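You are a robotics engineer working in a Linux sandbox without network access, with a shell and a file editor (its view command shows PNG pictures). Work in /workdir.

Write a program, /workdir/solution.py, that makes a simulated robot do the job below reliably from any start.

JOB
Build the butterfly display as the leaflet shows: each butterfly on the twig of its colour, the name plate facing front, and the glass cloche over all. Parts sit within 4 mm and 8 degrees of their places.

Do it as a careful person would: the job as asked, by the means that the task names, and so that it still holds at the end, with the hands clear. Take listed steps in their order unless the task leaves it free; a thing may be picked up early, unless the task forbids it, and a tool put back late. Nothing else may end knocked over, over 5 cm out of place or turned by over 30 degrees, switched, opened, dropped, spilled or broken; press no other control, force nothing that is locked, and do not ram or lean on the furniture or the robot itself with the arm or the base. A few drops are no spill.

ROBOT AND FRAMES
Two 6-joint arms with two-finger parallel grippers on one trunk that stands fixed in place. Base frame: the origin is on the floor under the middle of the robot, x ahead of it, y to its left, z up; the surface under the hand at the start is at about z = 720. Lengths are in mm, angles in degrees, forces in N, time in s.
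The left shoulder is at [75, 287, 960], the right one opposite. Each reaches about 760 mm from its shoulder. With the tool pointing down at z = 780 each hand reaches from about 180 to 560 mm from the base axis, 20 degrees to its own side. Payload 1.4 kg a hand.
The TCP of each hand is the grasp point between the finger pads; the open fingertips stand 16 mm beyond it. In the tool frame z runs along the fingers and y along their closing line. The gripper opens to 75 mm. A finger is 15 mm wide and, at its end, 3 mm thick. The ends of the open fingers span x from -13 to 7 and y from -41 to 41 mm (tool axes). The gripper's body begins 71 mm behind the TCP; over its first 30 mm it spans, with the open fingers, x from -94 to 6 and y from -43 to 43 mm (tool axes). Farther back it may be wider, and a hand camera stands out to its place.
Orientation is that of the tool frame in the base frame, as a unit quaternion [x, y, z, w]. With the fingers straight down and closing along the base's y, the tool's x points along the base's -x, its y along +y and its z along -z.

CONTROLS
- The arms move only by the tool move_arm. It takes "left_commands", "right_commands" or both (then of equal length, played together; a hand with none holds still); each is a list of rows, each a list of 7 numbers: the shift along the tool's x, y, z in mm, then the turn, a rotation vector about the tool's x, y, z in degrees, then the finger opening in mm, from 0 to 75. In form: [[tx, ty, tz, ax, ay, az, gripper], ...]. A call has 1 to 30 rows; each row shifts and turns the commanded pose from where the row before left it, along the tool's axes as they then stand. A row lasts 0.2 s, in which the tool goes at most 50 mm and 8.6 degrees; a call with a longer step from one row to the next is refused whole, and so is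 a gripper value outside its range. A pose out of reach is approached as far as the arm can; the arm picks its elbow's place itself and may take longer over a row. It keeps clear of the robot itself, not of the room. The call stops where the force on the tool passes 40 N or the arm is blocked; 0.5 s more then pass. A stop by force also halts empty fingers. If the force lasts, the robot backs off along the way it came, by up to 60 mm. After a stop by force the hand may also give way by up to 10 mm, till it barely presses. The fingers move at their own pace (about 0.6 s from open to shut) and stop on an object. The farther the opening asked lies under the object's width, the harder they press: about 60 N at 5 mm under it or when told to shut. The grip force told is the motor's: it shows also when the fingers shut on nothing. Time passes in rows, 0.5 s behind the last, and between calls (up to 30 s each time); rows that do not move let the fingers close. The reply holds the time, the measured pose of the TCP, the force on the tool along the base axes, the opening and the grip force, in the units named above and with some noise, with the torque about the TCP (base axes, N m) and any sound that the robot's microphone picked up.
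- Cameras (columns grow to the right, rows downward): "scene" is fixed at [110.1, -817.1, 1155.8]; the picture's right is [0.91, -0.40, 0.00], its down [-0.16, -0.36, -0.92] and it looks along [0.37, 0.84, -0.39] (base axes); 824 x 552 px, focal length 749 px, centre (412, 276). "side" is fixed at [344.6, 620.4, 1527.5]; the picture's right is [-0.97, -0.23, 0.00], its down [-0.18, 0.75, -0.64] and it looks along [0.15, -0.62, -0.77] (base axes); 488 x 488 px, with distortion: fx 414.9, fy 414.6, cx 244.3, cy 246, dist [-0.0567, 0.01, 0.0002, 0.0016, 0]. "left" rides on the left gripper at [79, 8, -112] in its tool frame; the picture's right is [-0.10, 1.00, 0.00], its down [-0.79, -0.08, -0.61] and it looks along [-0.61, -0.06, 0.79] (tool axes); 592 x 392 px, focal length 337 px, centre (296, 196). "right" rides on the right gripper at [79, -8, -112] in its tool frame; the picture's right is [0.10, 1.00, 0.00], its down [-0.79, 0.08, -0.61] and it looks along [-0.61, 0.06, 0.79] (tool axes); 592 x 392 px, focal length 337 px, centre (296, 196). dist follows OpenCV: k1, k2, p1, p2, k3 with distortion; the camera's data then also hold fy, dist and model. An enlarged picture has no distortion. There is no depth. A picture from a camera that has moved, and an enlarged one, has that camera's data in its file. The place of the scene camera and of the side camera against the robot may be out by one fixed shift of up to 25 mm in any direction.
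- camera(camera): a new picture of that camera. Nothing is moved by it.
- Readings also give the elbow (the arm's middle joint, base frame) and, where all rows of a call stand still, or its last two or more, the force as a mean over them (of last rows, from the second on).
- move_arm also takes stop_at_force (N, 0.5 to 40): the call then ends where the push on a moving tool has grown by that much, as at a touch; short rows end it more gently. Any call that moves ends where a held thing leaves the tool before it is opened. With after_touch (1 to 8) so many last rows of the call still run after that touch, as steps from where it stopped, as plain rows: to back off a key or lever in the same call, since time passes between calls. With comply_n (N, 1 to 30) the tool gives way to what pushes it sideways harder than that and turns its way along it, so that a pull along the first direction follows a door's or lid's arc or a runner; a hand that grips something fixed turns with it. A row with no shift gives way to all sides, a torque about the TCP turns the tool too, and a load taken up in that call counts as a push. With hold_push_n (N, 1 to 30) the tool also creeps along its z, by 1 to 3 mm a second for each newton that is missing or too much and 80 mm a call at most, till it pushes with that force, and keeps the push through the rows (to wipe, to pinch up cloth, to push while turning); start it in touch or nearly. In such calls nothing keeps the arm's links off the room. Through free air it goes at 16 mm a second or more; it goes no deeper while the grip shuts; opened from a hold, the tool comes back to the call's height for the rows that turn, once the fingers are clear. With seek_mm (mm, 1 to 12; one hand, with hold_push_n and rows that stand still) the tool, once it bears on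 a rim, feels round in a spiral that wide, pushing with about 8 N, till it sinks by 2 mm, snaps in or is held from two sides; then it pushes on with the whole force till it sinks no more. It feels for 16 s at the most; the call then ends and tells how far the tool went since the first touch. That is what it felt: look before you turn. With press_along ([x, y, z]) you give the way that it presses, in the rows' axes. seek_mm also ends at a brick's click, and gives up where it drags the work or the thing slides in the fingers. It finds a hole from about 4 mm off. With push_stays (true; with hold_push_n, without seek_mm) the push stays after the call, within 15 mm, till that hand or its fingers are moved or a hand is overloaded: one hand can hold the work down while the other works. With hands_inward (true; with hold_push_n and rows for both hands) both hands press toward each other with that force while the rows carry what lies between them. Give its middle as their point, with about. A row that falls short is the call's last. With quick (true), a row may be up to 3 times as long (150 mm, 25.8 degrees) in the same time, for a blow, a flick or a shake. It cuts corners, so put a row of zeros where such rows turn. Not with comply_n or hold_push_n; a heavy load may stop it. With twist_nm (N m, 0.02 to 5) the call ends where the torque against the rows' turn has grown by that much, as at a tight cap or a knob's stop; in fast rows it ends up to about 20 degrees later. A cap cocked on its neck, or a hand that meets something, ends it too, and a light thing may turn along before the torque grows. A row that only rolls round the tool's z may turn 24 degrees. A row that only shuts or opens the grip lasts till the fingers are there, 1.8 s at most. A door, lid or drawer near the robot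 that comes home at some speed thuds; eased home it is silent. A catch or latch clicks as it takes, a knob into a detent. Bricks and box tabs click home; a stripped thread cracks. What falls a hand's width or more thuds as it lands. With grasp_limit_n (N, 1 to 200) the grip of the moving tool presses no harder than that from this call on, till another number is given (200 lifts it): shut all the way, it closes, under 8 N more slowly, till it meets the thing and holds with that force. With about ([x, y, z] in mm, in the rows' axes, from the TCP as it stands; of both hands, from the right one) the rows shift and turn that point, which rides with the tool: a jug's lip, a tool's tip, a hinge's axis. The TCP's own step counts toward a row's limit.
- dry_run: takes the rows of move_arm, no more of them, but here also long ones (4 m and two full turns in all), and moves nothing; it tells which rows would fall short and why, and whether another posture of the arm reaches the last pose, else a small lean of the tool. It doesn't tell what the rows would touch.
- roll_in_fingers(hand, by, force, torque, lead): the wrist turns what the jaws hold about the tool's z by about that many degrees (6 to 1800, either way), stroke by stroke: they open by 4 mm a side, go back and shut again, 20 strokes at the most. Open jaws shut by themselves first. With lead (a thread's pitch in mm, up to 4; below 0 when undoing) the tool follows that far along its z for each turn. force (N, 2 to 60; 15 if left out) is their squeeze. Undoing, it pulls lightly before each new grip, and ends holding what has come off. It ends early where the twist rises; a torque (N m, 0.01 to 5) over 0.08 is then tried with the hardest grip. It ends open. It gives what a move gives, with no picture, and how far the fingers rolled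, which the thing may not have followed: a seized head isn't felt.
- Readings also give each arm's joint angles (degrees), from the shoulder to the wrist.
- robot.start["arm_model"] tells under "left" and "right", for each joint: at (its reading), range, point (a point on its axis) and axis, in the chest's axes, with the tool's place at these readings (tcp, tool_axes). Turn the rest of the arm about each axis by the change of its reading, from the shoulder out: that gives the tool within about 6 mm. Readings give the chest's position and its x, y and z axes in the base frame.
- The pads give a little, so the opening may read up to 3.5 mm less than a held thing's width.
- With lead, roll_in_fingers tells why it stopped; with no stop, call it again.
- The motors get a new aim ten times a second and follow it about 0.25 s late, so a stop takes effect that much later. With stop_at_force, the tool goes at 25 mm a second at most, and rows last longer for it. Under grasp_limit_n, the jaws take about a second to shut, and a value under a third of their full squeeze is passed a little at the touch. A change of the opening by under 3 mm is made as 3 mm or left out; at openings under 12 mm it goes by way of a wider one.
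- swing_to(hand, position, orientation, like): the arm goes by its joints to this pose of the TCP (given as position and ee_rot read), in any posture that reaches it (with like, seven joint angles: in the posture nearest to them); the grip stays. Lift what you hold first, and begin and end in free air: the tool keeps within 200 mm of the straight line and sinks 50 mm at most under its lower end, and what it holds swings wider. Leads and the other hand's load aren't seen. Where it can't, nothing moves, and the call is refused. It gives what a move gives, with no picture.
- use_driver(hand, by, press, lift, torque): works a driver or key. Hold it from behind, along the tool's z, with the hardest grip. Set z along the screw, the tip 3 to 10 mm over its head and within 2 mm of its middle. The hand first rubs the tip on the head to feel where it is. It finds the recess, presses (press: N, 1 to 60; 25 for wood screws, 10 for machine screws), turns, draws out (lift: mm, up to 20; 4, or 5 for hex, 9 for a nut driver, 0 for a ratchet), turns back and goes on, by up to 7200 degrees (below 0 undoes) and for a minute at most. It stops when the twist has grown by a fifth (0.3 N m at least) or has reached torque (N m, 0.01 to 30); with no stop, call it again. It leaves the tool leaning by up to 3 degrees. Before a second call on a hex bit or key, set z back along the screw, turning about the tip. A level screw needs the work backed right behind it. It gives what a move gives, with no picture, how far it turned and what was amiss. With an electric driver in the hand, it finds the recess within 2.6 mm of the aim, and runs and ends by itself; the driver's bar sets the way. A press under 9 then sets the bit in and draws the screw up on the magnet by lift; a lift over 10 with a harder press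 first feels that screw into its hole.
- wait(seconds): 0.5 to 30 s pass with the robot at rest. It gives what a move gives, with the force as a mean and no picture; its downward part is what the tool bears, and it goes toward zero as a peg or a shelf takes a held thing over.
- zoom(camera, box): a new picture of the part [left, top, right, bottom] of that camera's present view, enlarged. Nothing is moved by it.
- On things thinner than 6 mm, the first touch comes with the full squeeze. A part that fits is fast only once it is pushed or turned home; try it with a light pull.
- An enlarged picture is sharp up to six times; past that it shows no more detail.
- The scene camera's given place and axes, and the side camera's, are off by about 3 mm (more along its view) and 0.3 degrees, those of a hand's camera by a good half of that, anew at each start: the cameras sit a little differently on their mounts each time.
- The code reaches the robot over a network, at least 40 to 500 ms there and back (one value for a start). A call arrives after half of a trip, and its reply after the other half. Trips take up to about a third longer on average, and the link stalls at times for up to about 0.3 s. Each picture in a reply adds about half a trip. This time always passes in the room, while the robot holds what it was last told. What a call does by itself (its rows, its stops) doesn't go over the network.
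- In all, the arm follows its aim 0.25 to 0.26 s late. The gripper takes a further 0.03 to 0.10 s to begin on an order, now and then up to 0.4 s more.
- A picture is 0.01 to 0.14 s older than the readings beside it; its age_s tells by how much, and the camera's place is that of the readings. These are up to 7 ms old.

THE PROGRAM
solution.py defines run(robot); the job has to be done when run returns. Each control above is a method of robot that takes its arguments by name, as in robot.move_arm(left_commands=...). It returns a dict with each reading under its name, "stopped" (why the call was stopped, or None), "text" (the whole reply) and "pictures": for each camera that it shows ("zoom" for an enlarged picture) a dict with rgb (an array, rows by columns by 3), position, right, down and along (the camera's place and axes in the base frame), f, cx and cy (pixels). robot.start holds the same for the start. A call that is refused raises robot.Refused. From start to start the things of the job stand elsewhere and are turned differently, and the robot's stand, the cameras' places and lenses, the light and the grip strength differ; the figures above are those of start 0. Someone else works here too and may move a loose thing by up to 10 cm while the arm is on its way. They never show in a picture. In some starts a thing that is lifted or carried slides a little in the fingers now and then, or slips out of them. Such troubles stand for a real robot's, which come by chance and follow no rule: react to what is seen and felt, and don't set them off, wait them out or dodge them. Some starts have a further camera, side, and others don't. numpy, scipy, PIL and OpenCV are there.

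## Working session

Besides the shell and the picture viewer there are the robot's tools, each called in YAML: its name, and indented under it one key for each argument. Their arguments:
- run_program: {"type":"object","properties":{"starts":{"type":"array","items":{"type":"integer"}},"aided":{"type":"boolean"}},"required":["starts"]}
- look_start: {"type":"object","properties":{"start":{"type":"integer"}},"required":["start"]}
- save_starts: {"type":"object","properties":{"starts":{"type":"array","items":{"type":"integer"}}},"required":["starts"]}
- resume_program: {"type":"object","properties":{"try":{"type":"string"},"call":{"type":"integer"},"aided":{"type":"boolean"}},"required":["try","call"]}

Start 0 reads:
time: 0.0
left_position: [255.9, 90.4, 1014.1]
left_ee_rot: [0.001, 1.0, -0.004, -0.004]
left_contact_force: [0.8, 0.2, 0.0]
left_moment: [0.0, 0.01, 0.04]
left_width: 75.1
left_gripper_force: 0.1
left_joint angles: [40.8, 10.5, 0.0, 85.3, 84.1, 89.4, 40.7]
left_elbow: [111.9, 255.0, 1220.1]
right_position: [348.6, -184.0, 960.5]
right_ee_rot: [0.001, 1.0, 0.001, -0.003]
right_contact_force: [0.9, -0.1, 0.1]
right_moment: [0.01, 0.0, 0.0]
right_width: 75.1
right_gripper_force: 0.1
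right_joint angles: [19.1, 18.0, 0.0, 88.2, 74.1, 89.8, 19.2]
right_elbow: [156.0, -267.2, 1210.8]
chest position: [-0.0, -0.1, 960.2]
chest axes: [[1.0, -0.0002, 0.0], [0.0002, 1.0, 0.0], [0.0, 0.0, 1.0]]
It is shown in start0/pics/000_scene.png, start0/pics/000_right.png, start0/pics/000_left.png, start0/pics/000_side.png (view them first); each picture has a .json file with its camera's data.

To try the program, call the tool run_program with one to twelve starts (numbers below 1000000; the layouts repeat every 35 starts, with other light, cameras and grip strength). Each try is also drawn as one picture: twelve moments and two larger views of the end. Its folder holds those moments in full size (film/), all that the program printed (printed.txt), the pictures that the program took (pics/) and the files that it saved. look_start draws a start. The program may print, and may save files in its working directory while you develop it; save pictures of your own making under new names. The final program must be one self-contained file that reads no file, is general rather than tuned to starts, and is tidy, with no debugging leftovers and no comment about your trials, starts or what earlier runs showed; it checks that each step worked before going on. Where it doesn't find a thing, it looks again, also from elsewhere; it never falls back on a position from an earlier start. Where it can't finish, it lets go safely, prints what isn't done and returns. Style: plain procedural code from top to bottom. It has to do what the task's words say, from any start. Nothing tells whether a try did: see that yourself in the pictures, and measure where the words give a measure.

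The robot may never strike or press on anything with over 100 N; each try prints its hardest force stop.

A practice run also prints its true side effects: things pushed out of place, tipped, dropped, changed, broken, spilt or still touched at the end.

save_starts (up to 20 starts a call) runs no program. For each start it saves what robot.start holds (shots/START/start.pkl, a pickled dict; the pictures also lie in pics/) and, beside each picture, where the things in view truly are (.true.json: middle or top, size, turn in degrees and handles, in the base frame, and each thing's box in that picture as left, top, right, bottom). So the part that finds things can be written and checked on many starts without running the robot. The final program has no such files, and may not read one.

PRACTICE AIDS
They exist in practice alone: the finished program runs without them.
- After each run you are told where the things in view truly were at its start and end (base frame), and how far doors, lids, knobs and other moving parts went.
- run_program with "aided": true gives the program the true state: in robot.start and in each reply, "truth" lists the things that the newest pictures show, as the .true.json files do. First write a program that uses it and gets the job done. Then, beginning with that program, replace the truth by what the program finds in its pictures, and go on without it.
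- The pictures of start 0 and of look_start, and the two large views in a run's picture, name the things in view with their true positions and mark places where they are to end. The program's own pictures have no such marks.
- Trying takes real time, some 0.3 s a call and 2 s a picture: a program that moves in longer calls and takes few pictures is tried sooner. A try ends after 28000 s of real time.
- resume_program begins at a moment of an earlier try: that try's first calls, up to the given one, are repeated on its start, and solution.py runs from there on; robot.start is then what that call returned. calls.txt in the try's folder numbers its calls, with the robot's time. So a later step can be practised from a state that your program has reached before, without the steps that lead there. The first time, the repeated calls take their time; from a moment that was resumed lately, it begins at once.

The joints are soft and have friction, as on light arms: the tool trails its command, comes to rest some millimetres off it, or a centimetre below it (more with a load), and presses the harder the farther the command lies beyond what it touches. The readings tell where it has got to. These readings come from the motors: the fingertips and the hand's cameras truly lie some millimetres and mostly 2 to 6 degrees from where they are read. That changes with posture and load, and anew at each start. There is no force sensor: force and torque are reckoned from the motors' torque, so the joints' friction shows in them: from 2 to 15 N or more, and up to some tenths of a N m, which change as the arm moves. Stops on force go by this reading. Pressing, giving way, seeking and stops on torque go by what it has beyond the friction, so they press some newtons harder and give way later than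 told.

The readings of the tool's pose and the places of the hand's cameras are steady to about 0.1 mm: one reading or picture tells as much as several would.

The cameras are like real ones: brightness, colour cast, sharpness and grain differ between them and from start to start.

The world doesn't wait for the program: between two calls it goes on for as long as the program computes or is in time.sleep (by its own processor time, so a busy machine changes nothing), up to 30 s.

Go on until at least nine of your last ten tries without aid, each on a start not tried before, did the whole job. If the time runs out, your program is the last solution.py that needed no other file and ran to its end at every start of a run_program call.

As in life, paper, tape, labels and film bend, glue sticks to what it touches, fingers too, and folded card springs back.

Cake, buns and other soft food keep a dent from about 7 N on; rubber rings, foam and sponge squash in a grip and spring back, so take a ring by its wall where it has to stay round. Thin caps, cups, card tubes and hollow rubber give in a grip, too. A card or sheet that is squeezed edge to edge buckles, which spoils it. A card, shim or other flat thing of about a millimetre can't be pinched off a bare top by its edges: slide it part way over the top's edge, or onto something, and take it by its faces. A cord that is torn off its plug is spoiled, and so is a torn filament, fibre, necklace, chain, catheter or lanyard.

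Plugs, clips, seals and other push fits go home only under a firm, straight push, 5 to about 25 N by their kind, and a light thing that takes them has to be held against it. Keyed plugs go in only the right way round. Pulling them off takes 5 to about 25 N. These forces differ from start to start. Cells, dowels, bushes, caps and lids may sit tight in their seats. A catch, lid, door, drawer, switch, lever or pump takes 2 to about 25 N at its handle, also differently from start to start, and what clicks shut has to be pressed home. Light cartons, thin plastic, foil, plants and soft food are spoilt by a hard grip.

```bash
cd /workdir; ls -laR . | head -50; for f in start0/pics/*.json; do echo $f; cat $f; echo; done; nproc; free -g; python3 -V
```

```text
.:
total 16
drwxr-xr-x  4 agent agent 4096 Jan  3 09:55 .
drwxr-xr-x 22 root  root  4096 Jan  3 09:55 ..
drwxr-xr-x  2 agent agent 4096 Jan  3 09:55 pics
drwxr-xr-x  3 agent agent 4096 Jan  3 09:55 start0

./pics:
total 8
drwxr-xr-x 2 agent agent 4096 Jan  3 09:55 .
drwxr-xr-x 4 agent agent 4096 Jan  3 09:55 ..

./start0:
total 12
drwxr-xr-x 3 agent agent 4096 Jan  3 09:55 .
drwxr-xr-x 4 agent agent 4096 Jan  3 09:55 ..
drwxr-xr-x 2 agent agent 4096 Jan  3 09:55 pics

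./start0/pics:
total 1624
drwxr-xr-x 2 agent agent   4096 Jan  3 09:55 .
drwxr-xr-x 3 agent agent   4096 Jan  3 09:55 ..
-rw-r--r-- 1 agent agent    195 Jan  1  1970 000_left.json
-rw-r--r-- 1 agent agent 329104 Jan  1  1970 000_left.png
-rw-r--r-- 1 agent agent    194 Jan  1  1970 000_right.json
-rw-r--r-- 1 agent agent 358986 Jan  1  1970 000_right.png
-rw-r--r-- 1 agent agent    195 Jan  1  1970 000_scene.json
-rw-r--r-- 1 agent agent 591992 Jan  1  1970 000_scene.png
-rw-r--r-- 1 agent agent    272 Jan  1  1970 000_side.json
-rw-r--r-- 1 agent agent 350622 Jan  1  1970 000_side.png
start0/pics/000_left.json
{"position": [176.9, 98.1, 1126.8], "right": [0.1004, 0.9949, -0.0111], "down": [0.7905, -0.073, 0.608], "along": [0.6042, -0.0698, -0.7938], "f": 336.8, "cx": 296.0, "cy": 196.0, "age_s": 0.045}
start0/pics/000_right.json
{"position": [270.6, -192.4, 1073.1], "right": [-0.0948, 0.9955, 0.001], "down": [0.7904, 0.0747, 0.608], "along": [0.6052, 0.0583, -0.794], "f": 336.8, "cx": 296.0, "cy": 196.0, "age_s": 0.013}
start0/pics/000_scene.json
{"position": [110.1, -817.1, 1155.8], "right": [0.9146, -0.4044, 0.0], "down": [-0.158, -0.3574, -0.9205], "along": [0.3723, 0.8418, -0.3908], "f": 749.3, "cx": 412.0, "cy": 276.0, "age_s": 0.03}
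start0/pics/000_side.json
{"position": [344.6, 620.4, 1527.5], "right": [-0.9736, -0.2281, 0.0], "down": [-0.1753, 0.7482, -0.6399], "along": [0.146, -0.6231, -0.7684], "f": 414.9, "cx": 244.3, "cy": 246.0, "fy": 414.6, "dist": [-0.0567, 0.01, 0.0002, 0.0016, 0], "model": "radial", "age_s": 0.044}
2
               total        used        free      shared  buff/cache   available
Mem:               3           0           3           0           0           3
Swap:              0           0           0
Python 3.13.15
```

View /workdir/start0/pics/000_scene.png

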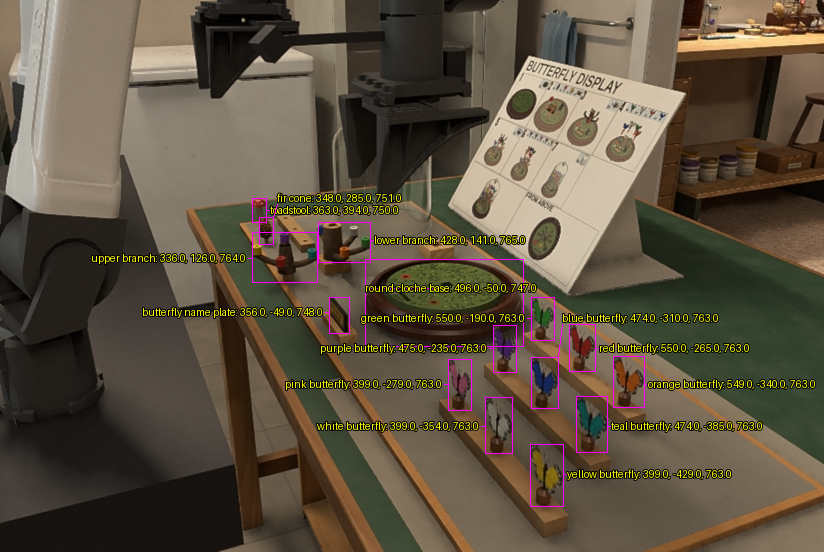

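View /workdir/start0/pics/000_right.png

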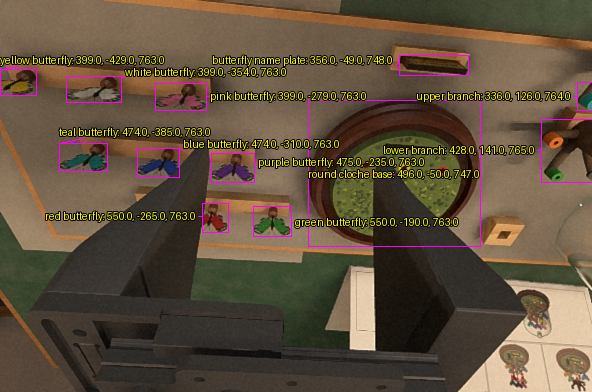

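View /workdir/start0/pics/000_left.png

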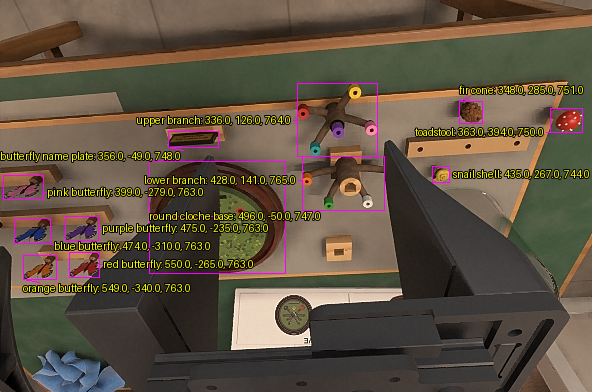

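View /workdir/start0/pics/000_side.png

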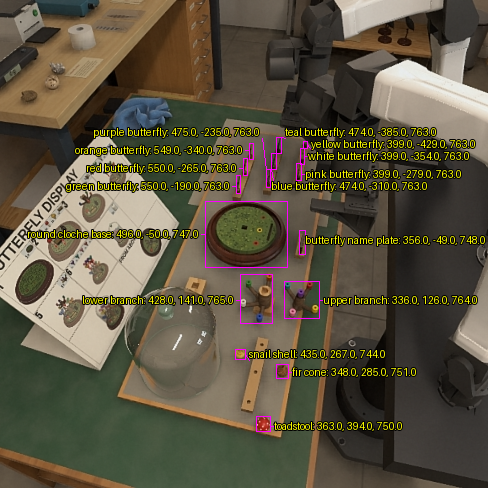

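save_starts:
  starts: [0,1,2,3,4,5,6,7,8,9,10,11,12,13,14,15,16,17,18,19]

```text
shots/0: start.pkl, pics/000_scene.true.json, pics/000_right.true.json, pics/000_left.true.json, pics/000_side.true.json
shots/1: start.pkl, pics/000_scene.true.json, pics/000_right.true.json, pics/000_left.true.json, pics/000_side.true.json
shots/2: start.pkl, pics/000_scene.true.json, pics/000_right.true.json, pics/000_left.true.json, pics/000_side.true.json
shots/3: start.pkl, pics/000_scene.true.json, pics/000_right.true.json, pics/000_left.true.json, pics/000_side.true.json
shots/4: start.pkl, pics/000_scene.true.json, pics/000_right.true.json, pics/000_left.true.json, pics/000_side.true.json
shots/5: start.pkl, pics/000_scene.true.json, pics/000_right.true.json, pics/000_left.true.json, pics/000_side.true.json
shots/6: start.pkl, pics/000_scene.true.json, pics/000_right.true.json, pics/000_left.true.json, pics/000_side.true.json
shots/7: start.pkl, pics/000_scene.true.json, pics/000_right.true.json, pics/000_left.true.json, pics/000_side.true.json
shots/8: start.pkl, pics/000_scene.true.json, pics/000_right.true.json, pics/000_left.true.json, pics/000_side.true.json
shots/9: start.pkl, pics/000_scene.true.json, pics/000_right.true.json, pics/000_left.true.json, pics/000_side.true.json
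shots/10: start.pkl, pics/000_scene.true.json, pics/000_right.true.json, pics/000_left.true.json, pics/000_side.true.json
shots/11: start.pkl, pics/000_scene.true.json, pics/000_right.true.json, pics/000_left.true.json, pics/000_side.true.json
shots/12: start.pkl, pics/000_scene.true.json, pics/000_right.true.json, pics/000_left.true.json, pics/000_side.true.json
shots/13: start.pkl, pics/000_scene.true.json, pics/000_right.true.json, pics/000_left.true.json, pics/000_side.true.json
shots/14: start.pkl, pics/000_scene.true.json, pics/000_right.true.json, pics/000_left.true.json, pics/000_side.true.json
shots/15: start.pkl, pics/000_scene.true.json, pics/000_right.true.json, pics/000_left.true.json, pics/000_side.true.json
shots/16: start.pkl, pics/000_scene.true.json, pics/000_right.true.json, pics/000_left.true.json, pics/000_side.true.json
shots/17: start.pkl, pics/000_scene.true.json, pics/000_right.true.json, pics/000_left.true.json, pics/000_side.true.json
shots/18: start.pkl, pics/000_scene.true.json, pics/000_right.true.json, pics/000_left.true.json, pics/000_side.true.json
shots/19: start.pkl, pics/000_scene.true.json, pics/000_right.true.json, pics/000_left.true.json, pics/000_side.true.json
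```

```bash
cd /workdir; cat > solution.py <<'E'
def run(robot):
    print(robot.start.keys())
    print(robot.start['text'])
    print(robot.start.get('truth'))
    print(robot.start['arm_model'])
    for box in ([440,50,690,300],[490,60,590,160],[570,80,680,180],[470,110,600,210],[490,180,610,290],[450,160,540,240],[230,180,390,300],[350,240,540,350],[430,290,660,520],[310,280,380,350]):
        r=robot.zoom(camera='scene',box=box)
        print(r['text'])
    for box in ([100,260,240,400],[200,190,330,330],[220,330,310,440]):
        r=robot.zoom(camera='side',box=box)
E
```

```text
(no output)
```

run_program:
  starts: [0]
  aided: true

```text
start 0: the program ran to its end; ended at 5 s after 13 calls; force stops 0; side effects: none; picture: runs/002_start0/film.png
truly, at the start (base frame, mm): round cloche base middle [496.0, -50.0, 747.0], turned -90.0 degrees; lower branch middle [428.0, 141.0, 765.0], turned -90.0 degrees; blue butterfly middle [474.0, -310.0, 763.0], turned -90.0 degrees; orange butterfly middle [549.0, -340.0, 763.0], turned -90.0 degrees; white butterfly middle [399.0, -354.0, 763.0], turned -90.0 degrees; green butterfly middle [550.0, -190.0, 763.0], turned -90.0 degrees; upper branch middle [336.0, 126.0, 764.0], turned -72.0 degrees; yellow butterfly middle [399.0, -429.0, 763.0], turned -90.0 degrees; red butterfly middle [550.0, -265.0, 763.0], turned -90.0 degrees; pink butterfly middle [399.0, -279.0, 763.0], turned -90.0 degrees; teal butterfly middle [474.0, -385.0, 763.0], turned -90.0 degrees; purple butterfly middle [475.0, -235.0, 763.0], turned -90.0 degrees; snail shell middle [435.0, 267.0, 744.0], turned -57.0 degrees; toadstool middle [363.0, 394.0, 750.0], turned -180.0 degrees; fir cone middle [348.0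, 285.0, 751.0], turned 143.0 degrees; butterfly name plate middle [356.0, -49.0, 748.0], turned -90.0 degrees
truly, at the end (base frame, mm): round cloche base middle [496.0, -50.0, 747.0], turned -90.0 degrees; lower branch middle [428.0, 141.0, 765.0], turned -90.0 degrees; blue butterfly middle [474.0, -310.0, 763.0], turned -90.0 degrees; orange butterfly middle [549.0, -340.0, 763.0], turned -90.0 degrees; white butterfly middle [399.0, -354.0, 763.0], turned -90.0 degrees; green butterfly middle [550.0, -190.0, 763.0], turned -90.0 degrees; upper branch middle [336.0, 126.0, 764.0], turned -72.0 degrees; yellow butterfly middle [399.0, -429.0, 763.0], turned -90.0 degrees; red butterfly middle [550.0, -265.0, 763.0], turned -90.0 degrees; pink butterfly middle [399.0, -279.0, 763.0], turned -90.0 degrees; teal butterfly middle [474.0, -385.0, 763.0], turned -90.0 degrees; purple butterfly middle [475.0, -235.0, 763.0], turned -90.0 degrees; snail shell middle [435.0, 267.0, 744.0], turned -57.0 degrees; toadstool middle [363.0, 394.0, 750.0], turned -180.0 degrees; fir cone middle [348.0, 285.0, 751.0], turned 143.0 degrees; butterfly name plate middle [356.0, -49.0, 748.0], turned -90.0 degrees
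3.0], 'size': [42.0, 12.0, 57.0], 'yaw': -90.0, 'tilt': 0, 'foot_top_z': [734.0, 791.0]}, {'name': 'snail shell', 'centre': [435.0, 267.0, 744.0], 'size': [22.0, 22.0, 31.0], 'yaw': -57.0, 'tilt': 0, 'foot_top_z': [729.0, 760.0]}, {'name': 'toadstool', 'centre': [363.0, 394.0, 750.0], 'size': [25.0, 25.0, 41.0], 'yaw': -180.0, 'tilt': 0, 'foot_top_z': [729.0, 770.0]}, {'name': 'fir cone', 'centre': [348.0, 285.0, 751.0], 'size': [21.0, 21.0, 44.0], 'yaw': 143.0, 'tilt': 0, 'foot_top_z': [729.0, 773.0]}, {'name': 'butterfly name plate', 'centre': [356.0, -49.0, 748.0], 'size': [56.0, 5.0, 29.0], 'yaw': -90.0, 'tilt': 0, 'foot_top_z': [734.0, 763.0]}]
{'left': {'at': [40.8, 10.54, 0.0, 85.3, 84.09, 89.38, 40.69], 'range': [[-148.0, 173.0], [-88.0, 118.0], [0.0, 0.0], [2.0, 175.0], [-88.0, 88.0], [2.0, 178.0], [-118.0, 118.0]], 'point': [[60.0, 300.0, -40.9], [75.1, 286.9, 0.0], [75.1, 286.9, 0.0], [111.7, 255.4, 259.5], [300.8, 92.1, 294.3], [330.8, 66.3, 220.4], [300.7, 91.8, 185.0]], 'axis': [[0.0, 0.0, -1.0], [0.6534, 0.757, 0.0], [0.0, 0.0, 0.0], [0.6534, 0.757, 0.0], [0.6534, 0.757, 0.0], [0.757, -0.6534, 0.0012], [0.0062, 0.009, 0.9999]], 'slides': [False, False, False, False, False, False, False], 'tcp': [255.9, 90.7, 54.3], 'tool_axes': [[-1.0, 0.0019, 0.0061], [0.0019, 1.0, -0.009], [-0.0062, -0.009, -0.9999]]}, 'right': {'at': [19.12, 17.95, 0.0, 88.22, 74.07, 89.81, 19.2], 'range': [[-148.0, 173.0], [-88.0, 118.0], [0.0, 0.0], [2.0, 175.0], [-88.0, 88.0], [2.0, 178.0], [-118.0, 118.0]], 'point': [[60.0, -300.0, -40.9], [78.9, -293.4, 0.0], [78.9, -293.4, 0.0], [155.8, -266.8, 251.1], [393.9, -184.2, 240.5], [430.9, -171.4, 166.4], [393.4, -184.3, 131.2]], 'axis': [[0.0, 0.0, 1.0], [-0.3276, 0.9448, 0.0], [0.0, 0.0, 0.0], [-0.3276, 0.9448, 0.0], [-0.3276, 0.9448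, 0.0], [-0.9448, -0.3276, 0.0042], [-0.0051, 0.0017, -1.0]], 'slides': [False, False, False, False, False, False, False], 'tcp': [348.8, -184.0, 0.4], 'tool_axes': [[-1.0, 0.0014, 0.0051], [0.0014, 1.0, 0.0017], [-0.0051, 0.0017, -1.0]]}}
2.21 times; it has an f, cx and cy of its own
5.52 times; it has an f, cx and cy of its own
5.52 times; it has an f, cx and cy of its own
5.52 times; it has an f, cx and cy of its own
5.02 times; it has an f, cx and cy of its own
6.90 times; it has an f, cx and cy of its own
4.60 times; it has an f, cx and cy of its own
4.34 times; it has an f, cx and cy of its own
2.40 times; it has an f, cx and cy of its own
7.89 times; it has an f, cx and cy of its own
```

```bash
cd /workdir; ls -R runs/002_start0 | head -60; cat runs/002_start0/printed.txt | head -c 6000; cat runs/002_start0/calls.txt; ls shots/0 shots/0/pics; cat shots/0/pics/000_scene.true.json
```

```text
runs/002_start0:
calls.txt
film
film.png
pics
printed.txt
solution.py

runs/002_start0/film:
00_0s.png
01_0s.png
02_0s.png
03_5s.png
04_5s.png
05_5s.png
06_5s.png
07_5s.png
08_5s.png
09_5s.png
10_5s.png
11_5s.png

runs/002_start0/pics:
000_left.json
000_left.png
000_right.json
000_right.png
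000_scene.json
000_scene.png
000_side.json
000_side.png
001_zoom.json
001_zoom.png
002_zoom.json
002_zoom.png
003_zoom.json
003_zoom.png
004_zoom.json
004_zoom.png
005_zoom.json
005_zoom.png
006_zoom.json
006_zoom.png
007_zoom.json
007_zoom.png
008_zoom.json
008_zoom.png
009_zoom.json
009_zoom.png
010_zoom.json
010_zoom.png
011_zoom.json
011_zoom.png
012_zoom.json
012_zoom.png
013_zoom.json
013_zoom.png
dict_keys(['stopped', 'text', 'time', 'left_position', 'left_ee_rot', 'left_contact_force', 'left_moment', 'left_width', 'left_gripper_force', 'left_joint angles', 'left_elbow', 'right_position', 'right_ee_rot', 'right_contact_force', 'right_moment', 'right_width', 'right_gripper_force', 'right_joint angles', 'right_elbow', 'chest position', 'chest axes', 'truth', 'pictures', 'arm_model'])
time: 0.0
left_position: [255.9, 90.4, 1014.1]
left_ee_rot: [0.001, 1.0, -0.004, -0.004]
left_contact_force: [0.8, 0.2, 0.0]
left_moment: [0.0, 0.01, 0.04]
left_width: 75.1
left_gripper_force: 0.1
left_joint angles: [40.8, 10.5, 0.0, 85.3, 84.1, 89.4, 40.7]
left_elbow: [111.9, 255.0, 1220.1]
right_position: [348.6, -184.0, 960.5]
right_ee_rot: [0.001, 1.0, 0.001, -0.003]
right_contact_force: [0.9, -0.1, 0.1]
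right_moment: [0.01, 0.0, 0.0]
right_width: 75.1
right_gripper_force: 0.1
right_joint angles: [19.1, 18.0, 0.0, 88.2, 74.1, 89.8, 19.2]
right_elbow: [156.0, -267.2, 1210.8]
chest position: [-0.0, -0.1, 960.2]
chest axes: [[1.0, -0.0002, 0.0], [0.0002, 1.0, 0.0], [0.0, 0.0, 1.0]]
[{'name': 'round cloche base', 'centre': [496.0, -50.0, 747.0], 'size': [200.0, 200.0, 37.0], 'yaw': -90.0, 'tilt': 0, 'foot_top_z': [729.0, 766.0]}, {'name': 'lower branch', 'centre': [428.0, 141.0, 765.0], 'size': [116.0, 61.0, 64.0], 'yaw': -90.0, 'tilt': 0, 'foot_top_z': [733.0, 797.0]}, {'name': 'blue butterfly', 'centre': [474.0, -310.0, 763.0], 'size': [42.0, 12.0, 57.0], 'yaw': -90.0, 'tilt': 0, 'foot_top_z': [734.0, 792.0]}, {'name': 'orange butterfly', 'centre': [549.0, -340.0, 763.0], 'size': [42.0, 12.0, 57.0], 'yaw': -90.0, 'tilt': 0, 'foot_top_z': [734.0, 791.0]}, {'name': 'white butterfly', 'centre': [399.0, -354.0, 763.0], 'size': [42.0, 12.0, 57.0], 'yaw': -90.0, 'tilt': 0, 'foot_top_z': [734.0, 791.0]}, {'name': 'green butterfly', 'centre': [550.0, -190.0, 763.0], 'size': [42.0, 12.0, 57.0], 'yaw': -90.0, 'tilt': 0, 'foot_top_z': [734.0, 791.0]}, {'name': 'upper branch', 'centre': [336.0, 126.0, 764.0], 'size': [80.0, 60.0, 70.0], 'yaw': -72.0, 'tilt': 0, 'foot_top_z': [729.0, 799.0]}, {'name': 'yellow butterfly', 'centre': [399.0, -429.0, 763.0], 'size': [42.0, 12.0, 57.0], 'yaw': -90.0, 'tilt': 0, 'foot_top_z': [734.0, 791.0]}, {'name': 'red butterfly', 'centre': [550.0, -265.0, 763.0], 'size': [42.0, 12.0, 57.0], 'yaw': -90.0, 'tilt': 0, 'foot_top_z': [734.0, 791.0]}, {'name': 'pink butterfly', 'centre': [399.0, -279.0, 763.0], 'size': [42.0, 12.0, 57.0], 'yaw': -90.0, 'tilt': 0, 'foot_top_z': [734.0, 791.0]}, {'name': 'teal butterfly', 'centre': [474.0, -385.0, 763.0], 'size':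 [42.0, 12.0, 57.0], 'yaw': -90.0, 'tilt': 0, 'foot_top_z': [734.0, 791.0]}, {'name': 'purple butterfly', 'centre': [475.0, -235.0, 763.0], 'size': [42.0, 12.0, 57.0], 'yaw': -90.0, 'tilt': 0, 'foot_top_z': [734.0, 791.0]}, {'name': 'snail shell', 'centre': [435.0, 267.0, 744.0], 'size': [22.0, 22.0, 31.0], 'yaw': -57.0, 'tilt': 0, 'foot_top_z': [729.0, 760.0]}, {'name': 'toadstool', 'centre': [363.0, 394.0, 750.0], 'size': [25.0, 25.0, 41.0], 'yaw': -180.0, 'tilt': 0, 'foot_top_z': [729.0, 770.0]}, {'name': 'fir cone', 'centre': [348.0, 285.0, 751.0], 'size': [21.0, 21.0, 44.0], 'yaw': 143.0, 'tilt': 0, 'foot_top_z': [729.0, 773.0]}, {'name': 'butterfly name plate', 'centre': [356.0, -49.0, 748.0], 'size': [56.0, 5.0, 29.0], 'yaw': -90.0, 'tilt': 0, 'foot_top_z': [734.0, 763.0]}]
{'left': {'at': [40.8, 10.54, 0.0, 85.3, 84.09, 89.38, 40.69], 'range': [[-148.0, 173.0], [-88.0, 118.0], [0.0, 0.0], [2.0, 175.0], [-88.0, 88.0], [2.0, 178.0], [-118.0, 118.0]], 'point': [[60.0, 300.0, -40.9], [75.1, 286.9, 0.0], [75.1, 286.9, 0.0], [111.7, 255.4, 259.5], [300.8, 92.1, 294.3], [330.8, 66.3, 220.4], [300.7, 91.8, 185.0]], 'axis': [[0.0, 0.0, -1.0], [0.6534, 0.757, 0.0], [0.0, 0.0, 0.0], [0.6534, 0.757, 0.0], [0.6534, 0.757, 0.0], [0.757, -0.6534, 0.0012], [0.0062, 0.009, 0.9999]], 'slides': [False, False, False, False, False, False, False], 'tcp': [255.9, 90.7, 54.3], 'tool_axes': [[-1.0, 0.0019, 0.0061], [0.0019, 1.0, -0.009], [-0.0062, -0.009, -0.9999]]}, 'right': {'at': [19.12, 17.95, 0.0, 88.22, 74.07, 89.81, 19.2], 'range': [[-148.0, 173.0], [-88.0, 118.0], [0.0, 0.0], [2.0, 175.0], [-88.0, 88.0], [2.0, 178.0], [-118.0, 118.0]], 'point': [[60.0, -300.0, -40.9], [78.9, -293.4, 0.0], [78.9, -293.4, 0.0], [155.8, -266.8, 251.1], [393.9, -184.2, 240.5], [430.9, -171.4, 166.4],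 [393.4, -184.3, 131.2]], 'axis': [[0.0, 0.0, 1.0], [-0.3276, 0.9448, 0.0], [0.0, 0.0, 0.0], [-0.3276, 0.9448, 0.0], [-0.3276, 0.9448, 0.0], [-0.9448, -0.3276, 0.0042], [-0.0051, 0.0017, -1.0]], 'slides': [False, False, False, False, False, False, False], 'tcp': [348.8, -184.0, 0.4], 'tool_axes': [[-1.0, 0.0014, 0.0051], [0.0014, 1.0, 0.0017], [-0.0051, 0.0017, -1.0]]}}
2.21 times; it has an f, cx and cy of its own
5.52 times; it has an f, cx and cy of its own
5.52 times; it has an f, cx and cy of its own
5.52 times; it has an f, cx and cy of its own
5.02 times; it has an f, cx and cy of its own
6.90 times; it has an f, cx and cy of its own
4.60 times; it has an f, cx and cy of its own
4.34 times; it has an f, cx and cy of its own
2.40 times; it has an f, cx and cy of its own
7.89 times; it has an f, cx and cy of its own
1 0.2 s zoom
2 0.6 s zoom
3 1.0 s zoom
4 1.4 s zoom
5 1.9 s zoom
6 2.3 s zoom
7 2.7 s zoom
8 3.1 s zoom
9 3.5 s zoom
10 4.0 s zoom
11 4.4 s zoom
12 4.8 s zoom
13 5.2 s zoom
shots/0:
pics
start.pkl

shots/0/pics:
000_left.json
000_left.png
000_left.true.json
000_right.json
000_right.png
000_right.true.json
000_scene.json
000_scene.png
000_scene.true.json
000_side.json
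000_side.png
000_side.true.json
{"time_s": 0.0, "things": [{"name": "round cloche base", "centre": [496.0, -50.0, 747.0], "size": [200.0, 200.0, 37.0], "yaw": -90.0, "tilt": 0, "foot_top_z": [729.0, 766.0], "box": [365, 259, 523, 346]}, {"name": "lower branch", "centre": [428.0, 141.0, 765.0], "size": [116.0, 61.0, 64.0], "yaw": -90.0, "tilt": 0, "foot_top_z": [733.0, 797.0], "box": [318, 222, 370, 262]}, {"name": "blue butterfly", "centre": [474.0, -310.0, 763.0], "size": [42.0, 12.0, 57.0], "yaw": -90.0, "tilt": 0, "foot_top_z": [734.0, 792.0], "box": [531, 357, 558, 408]}, {"name": "orange butterfly", "centre": [549.0, -340.0, 763.0], "size": [42.0, 12.0, 57.0], "yaw": -90.0, "tilt": 0, "foot_top_z": [734.0, 791.0], "box": [613, 356, 644, 407]}, {"name": "white butterfly", "centre": [399.0, -354.0, 763.0], "size": [42.0, 12.0, 57.0], "yaw": -90.0, "tilt": 0, "foot_top_z": [734.0, 791.0], "box": [485, 397, 512, 453]}, {"name": "green butterfly", "centre": [550.0, -190.0, 763.0], "size": [42.0, 12.0, 57.0], "yaw": -90.0, "tilt": 0, "foot_top_z": [734.0, 791.0], "box": [531, 297, 554, 340]}, {"name": "upper branch", "centre": [336.0, 126.0, 764.0], "size": [80.0, 60.0, 70.0], "yaw": -72.0, "tilt": 0, "foot_top_z": [729.0, 799.0], "box": [252, 232, 317, 282]}, {"name": "yellow butterfly", "centre": [399.0, -429.0, 763.0], "size": [42.0, 12.0, 57.0], "yaw": -90.0, "tilt": 0, "foot_top_z": [734.0, 791.0], "box": [530, 444, 563, 506]}, {"name": "red butterfly", "centre": [550.0, -265.0, 763.0], "size": [42.0, 12.0, 57.0], "yaw": -90.0, "tilt": 0, "foot_top_z": [734.0, 791.0], "box": [569, 324, 595, 371]}, {"name": "pink butterfly", "centre": [399.0, -279.0, 763.0], "size": [42.0, 12.0, 57.0], "yaw": -90.0, "tilt": 0, "foot_top_z": [734.0, 791.0], "box": [448, 359, 471, 410]},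 {"name": "teal butterfly", "centre": [474.0, -385.0, 763.0], "size": [42.0, 12.0, 57.0], "yaw": -90.0, "tilt": 0, "foot_top_z": [734.0, 791.0], "box": [576, 396, 607, 452]}, {"name": "purple butterfly", "centre": [475.0, -235.0, 763.0], "size": [42.0, 12.0, 57.0], "yaw": -90.0, "tilt": 0, "foot_top_z": [734.0, 791.0], "box": [493, 325, 516, 372]}, {"name": "snail shell", "centre": [435.0, 267.0, 744.0], "size": [22.0, 22.0, 31.0], "yaw": -57.0, "tilt": 0, "foot_top_z": [729.0, 760.0]}, {"name": "toadstool", "centre": [363.0, 394.0, 750.0], "size": [25.0, 25.0, 41.0], "yaw": -180.0, "tilt": 0, "foot_top_z": [729.0, 770.0], "box": [252, 198, 266, 222]}, {"name": "fir cone", "centre": [348.0, 285.0, 751.0], "size": [21.0, 21.0, 44.0], "yaw": 143.0, "tilt": 0, "foot_top_z": [729.0, 773.0], "box": [259, 217, 273, 244]}, {"name": "butterfly name plate", "centre": [356.0, -49.0, 748.0], "size": [56.0, 5.0, 29.0], "yaw": -90.0, "tilt": 0, "foot_top_z": [734.0, 763.0], "box": [329, 297, 349, 333]}]}
```

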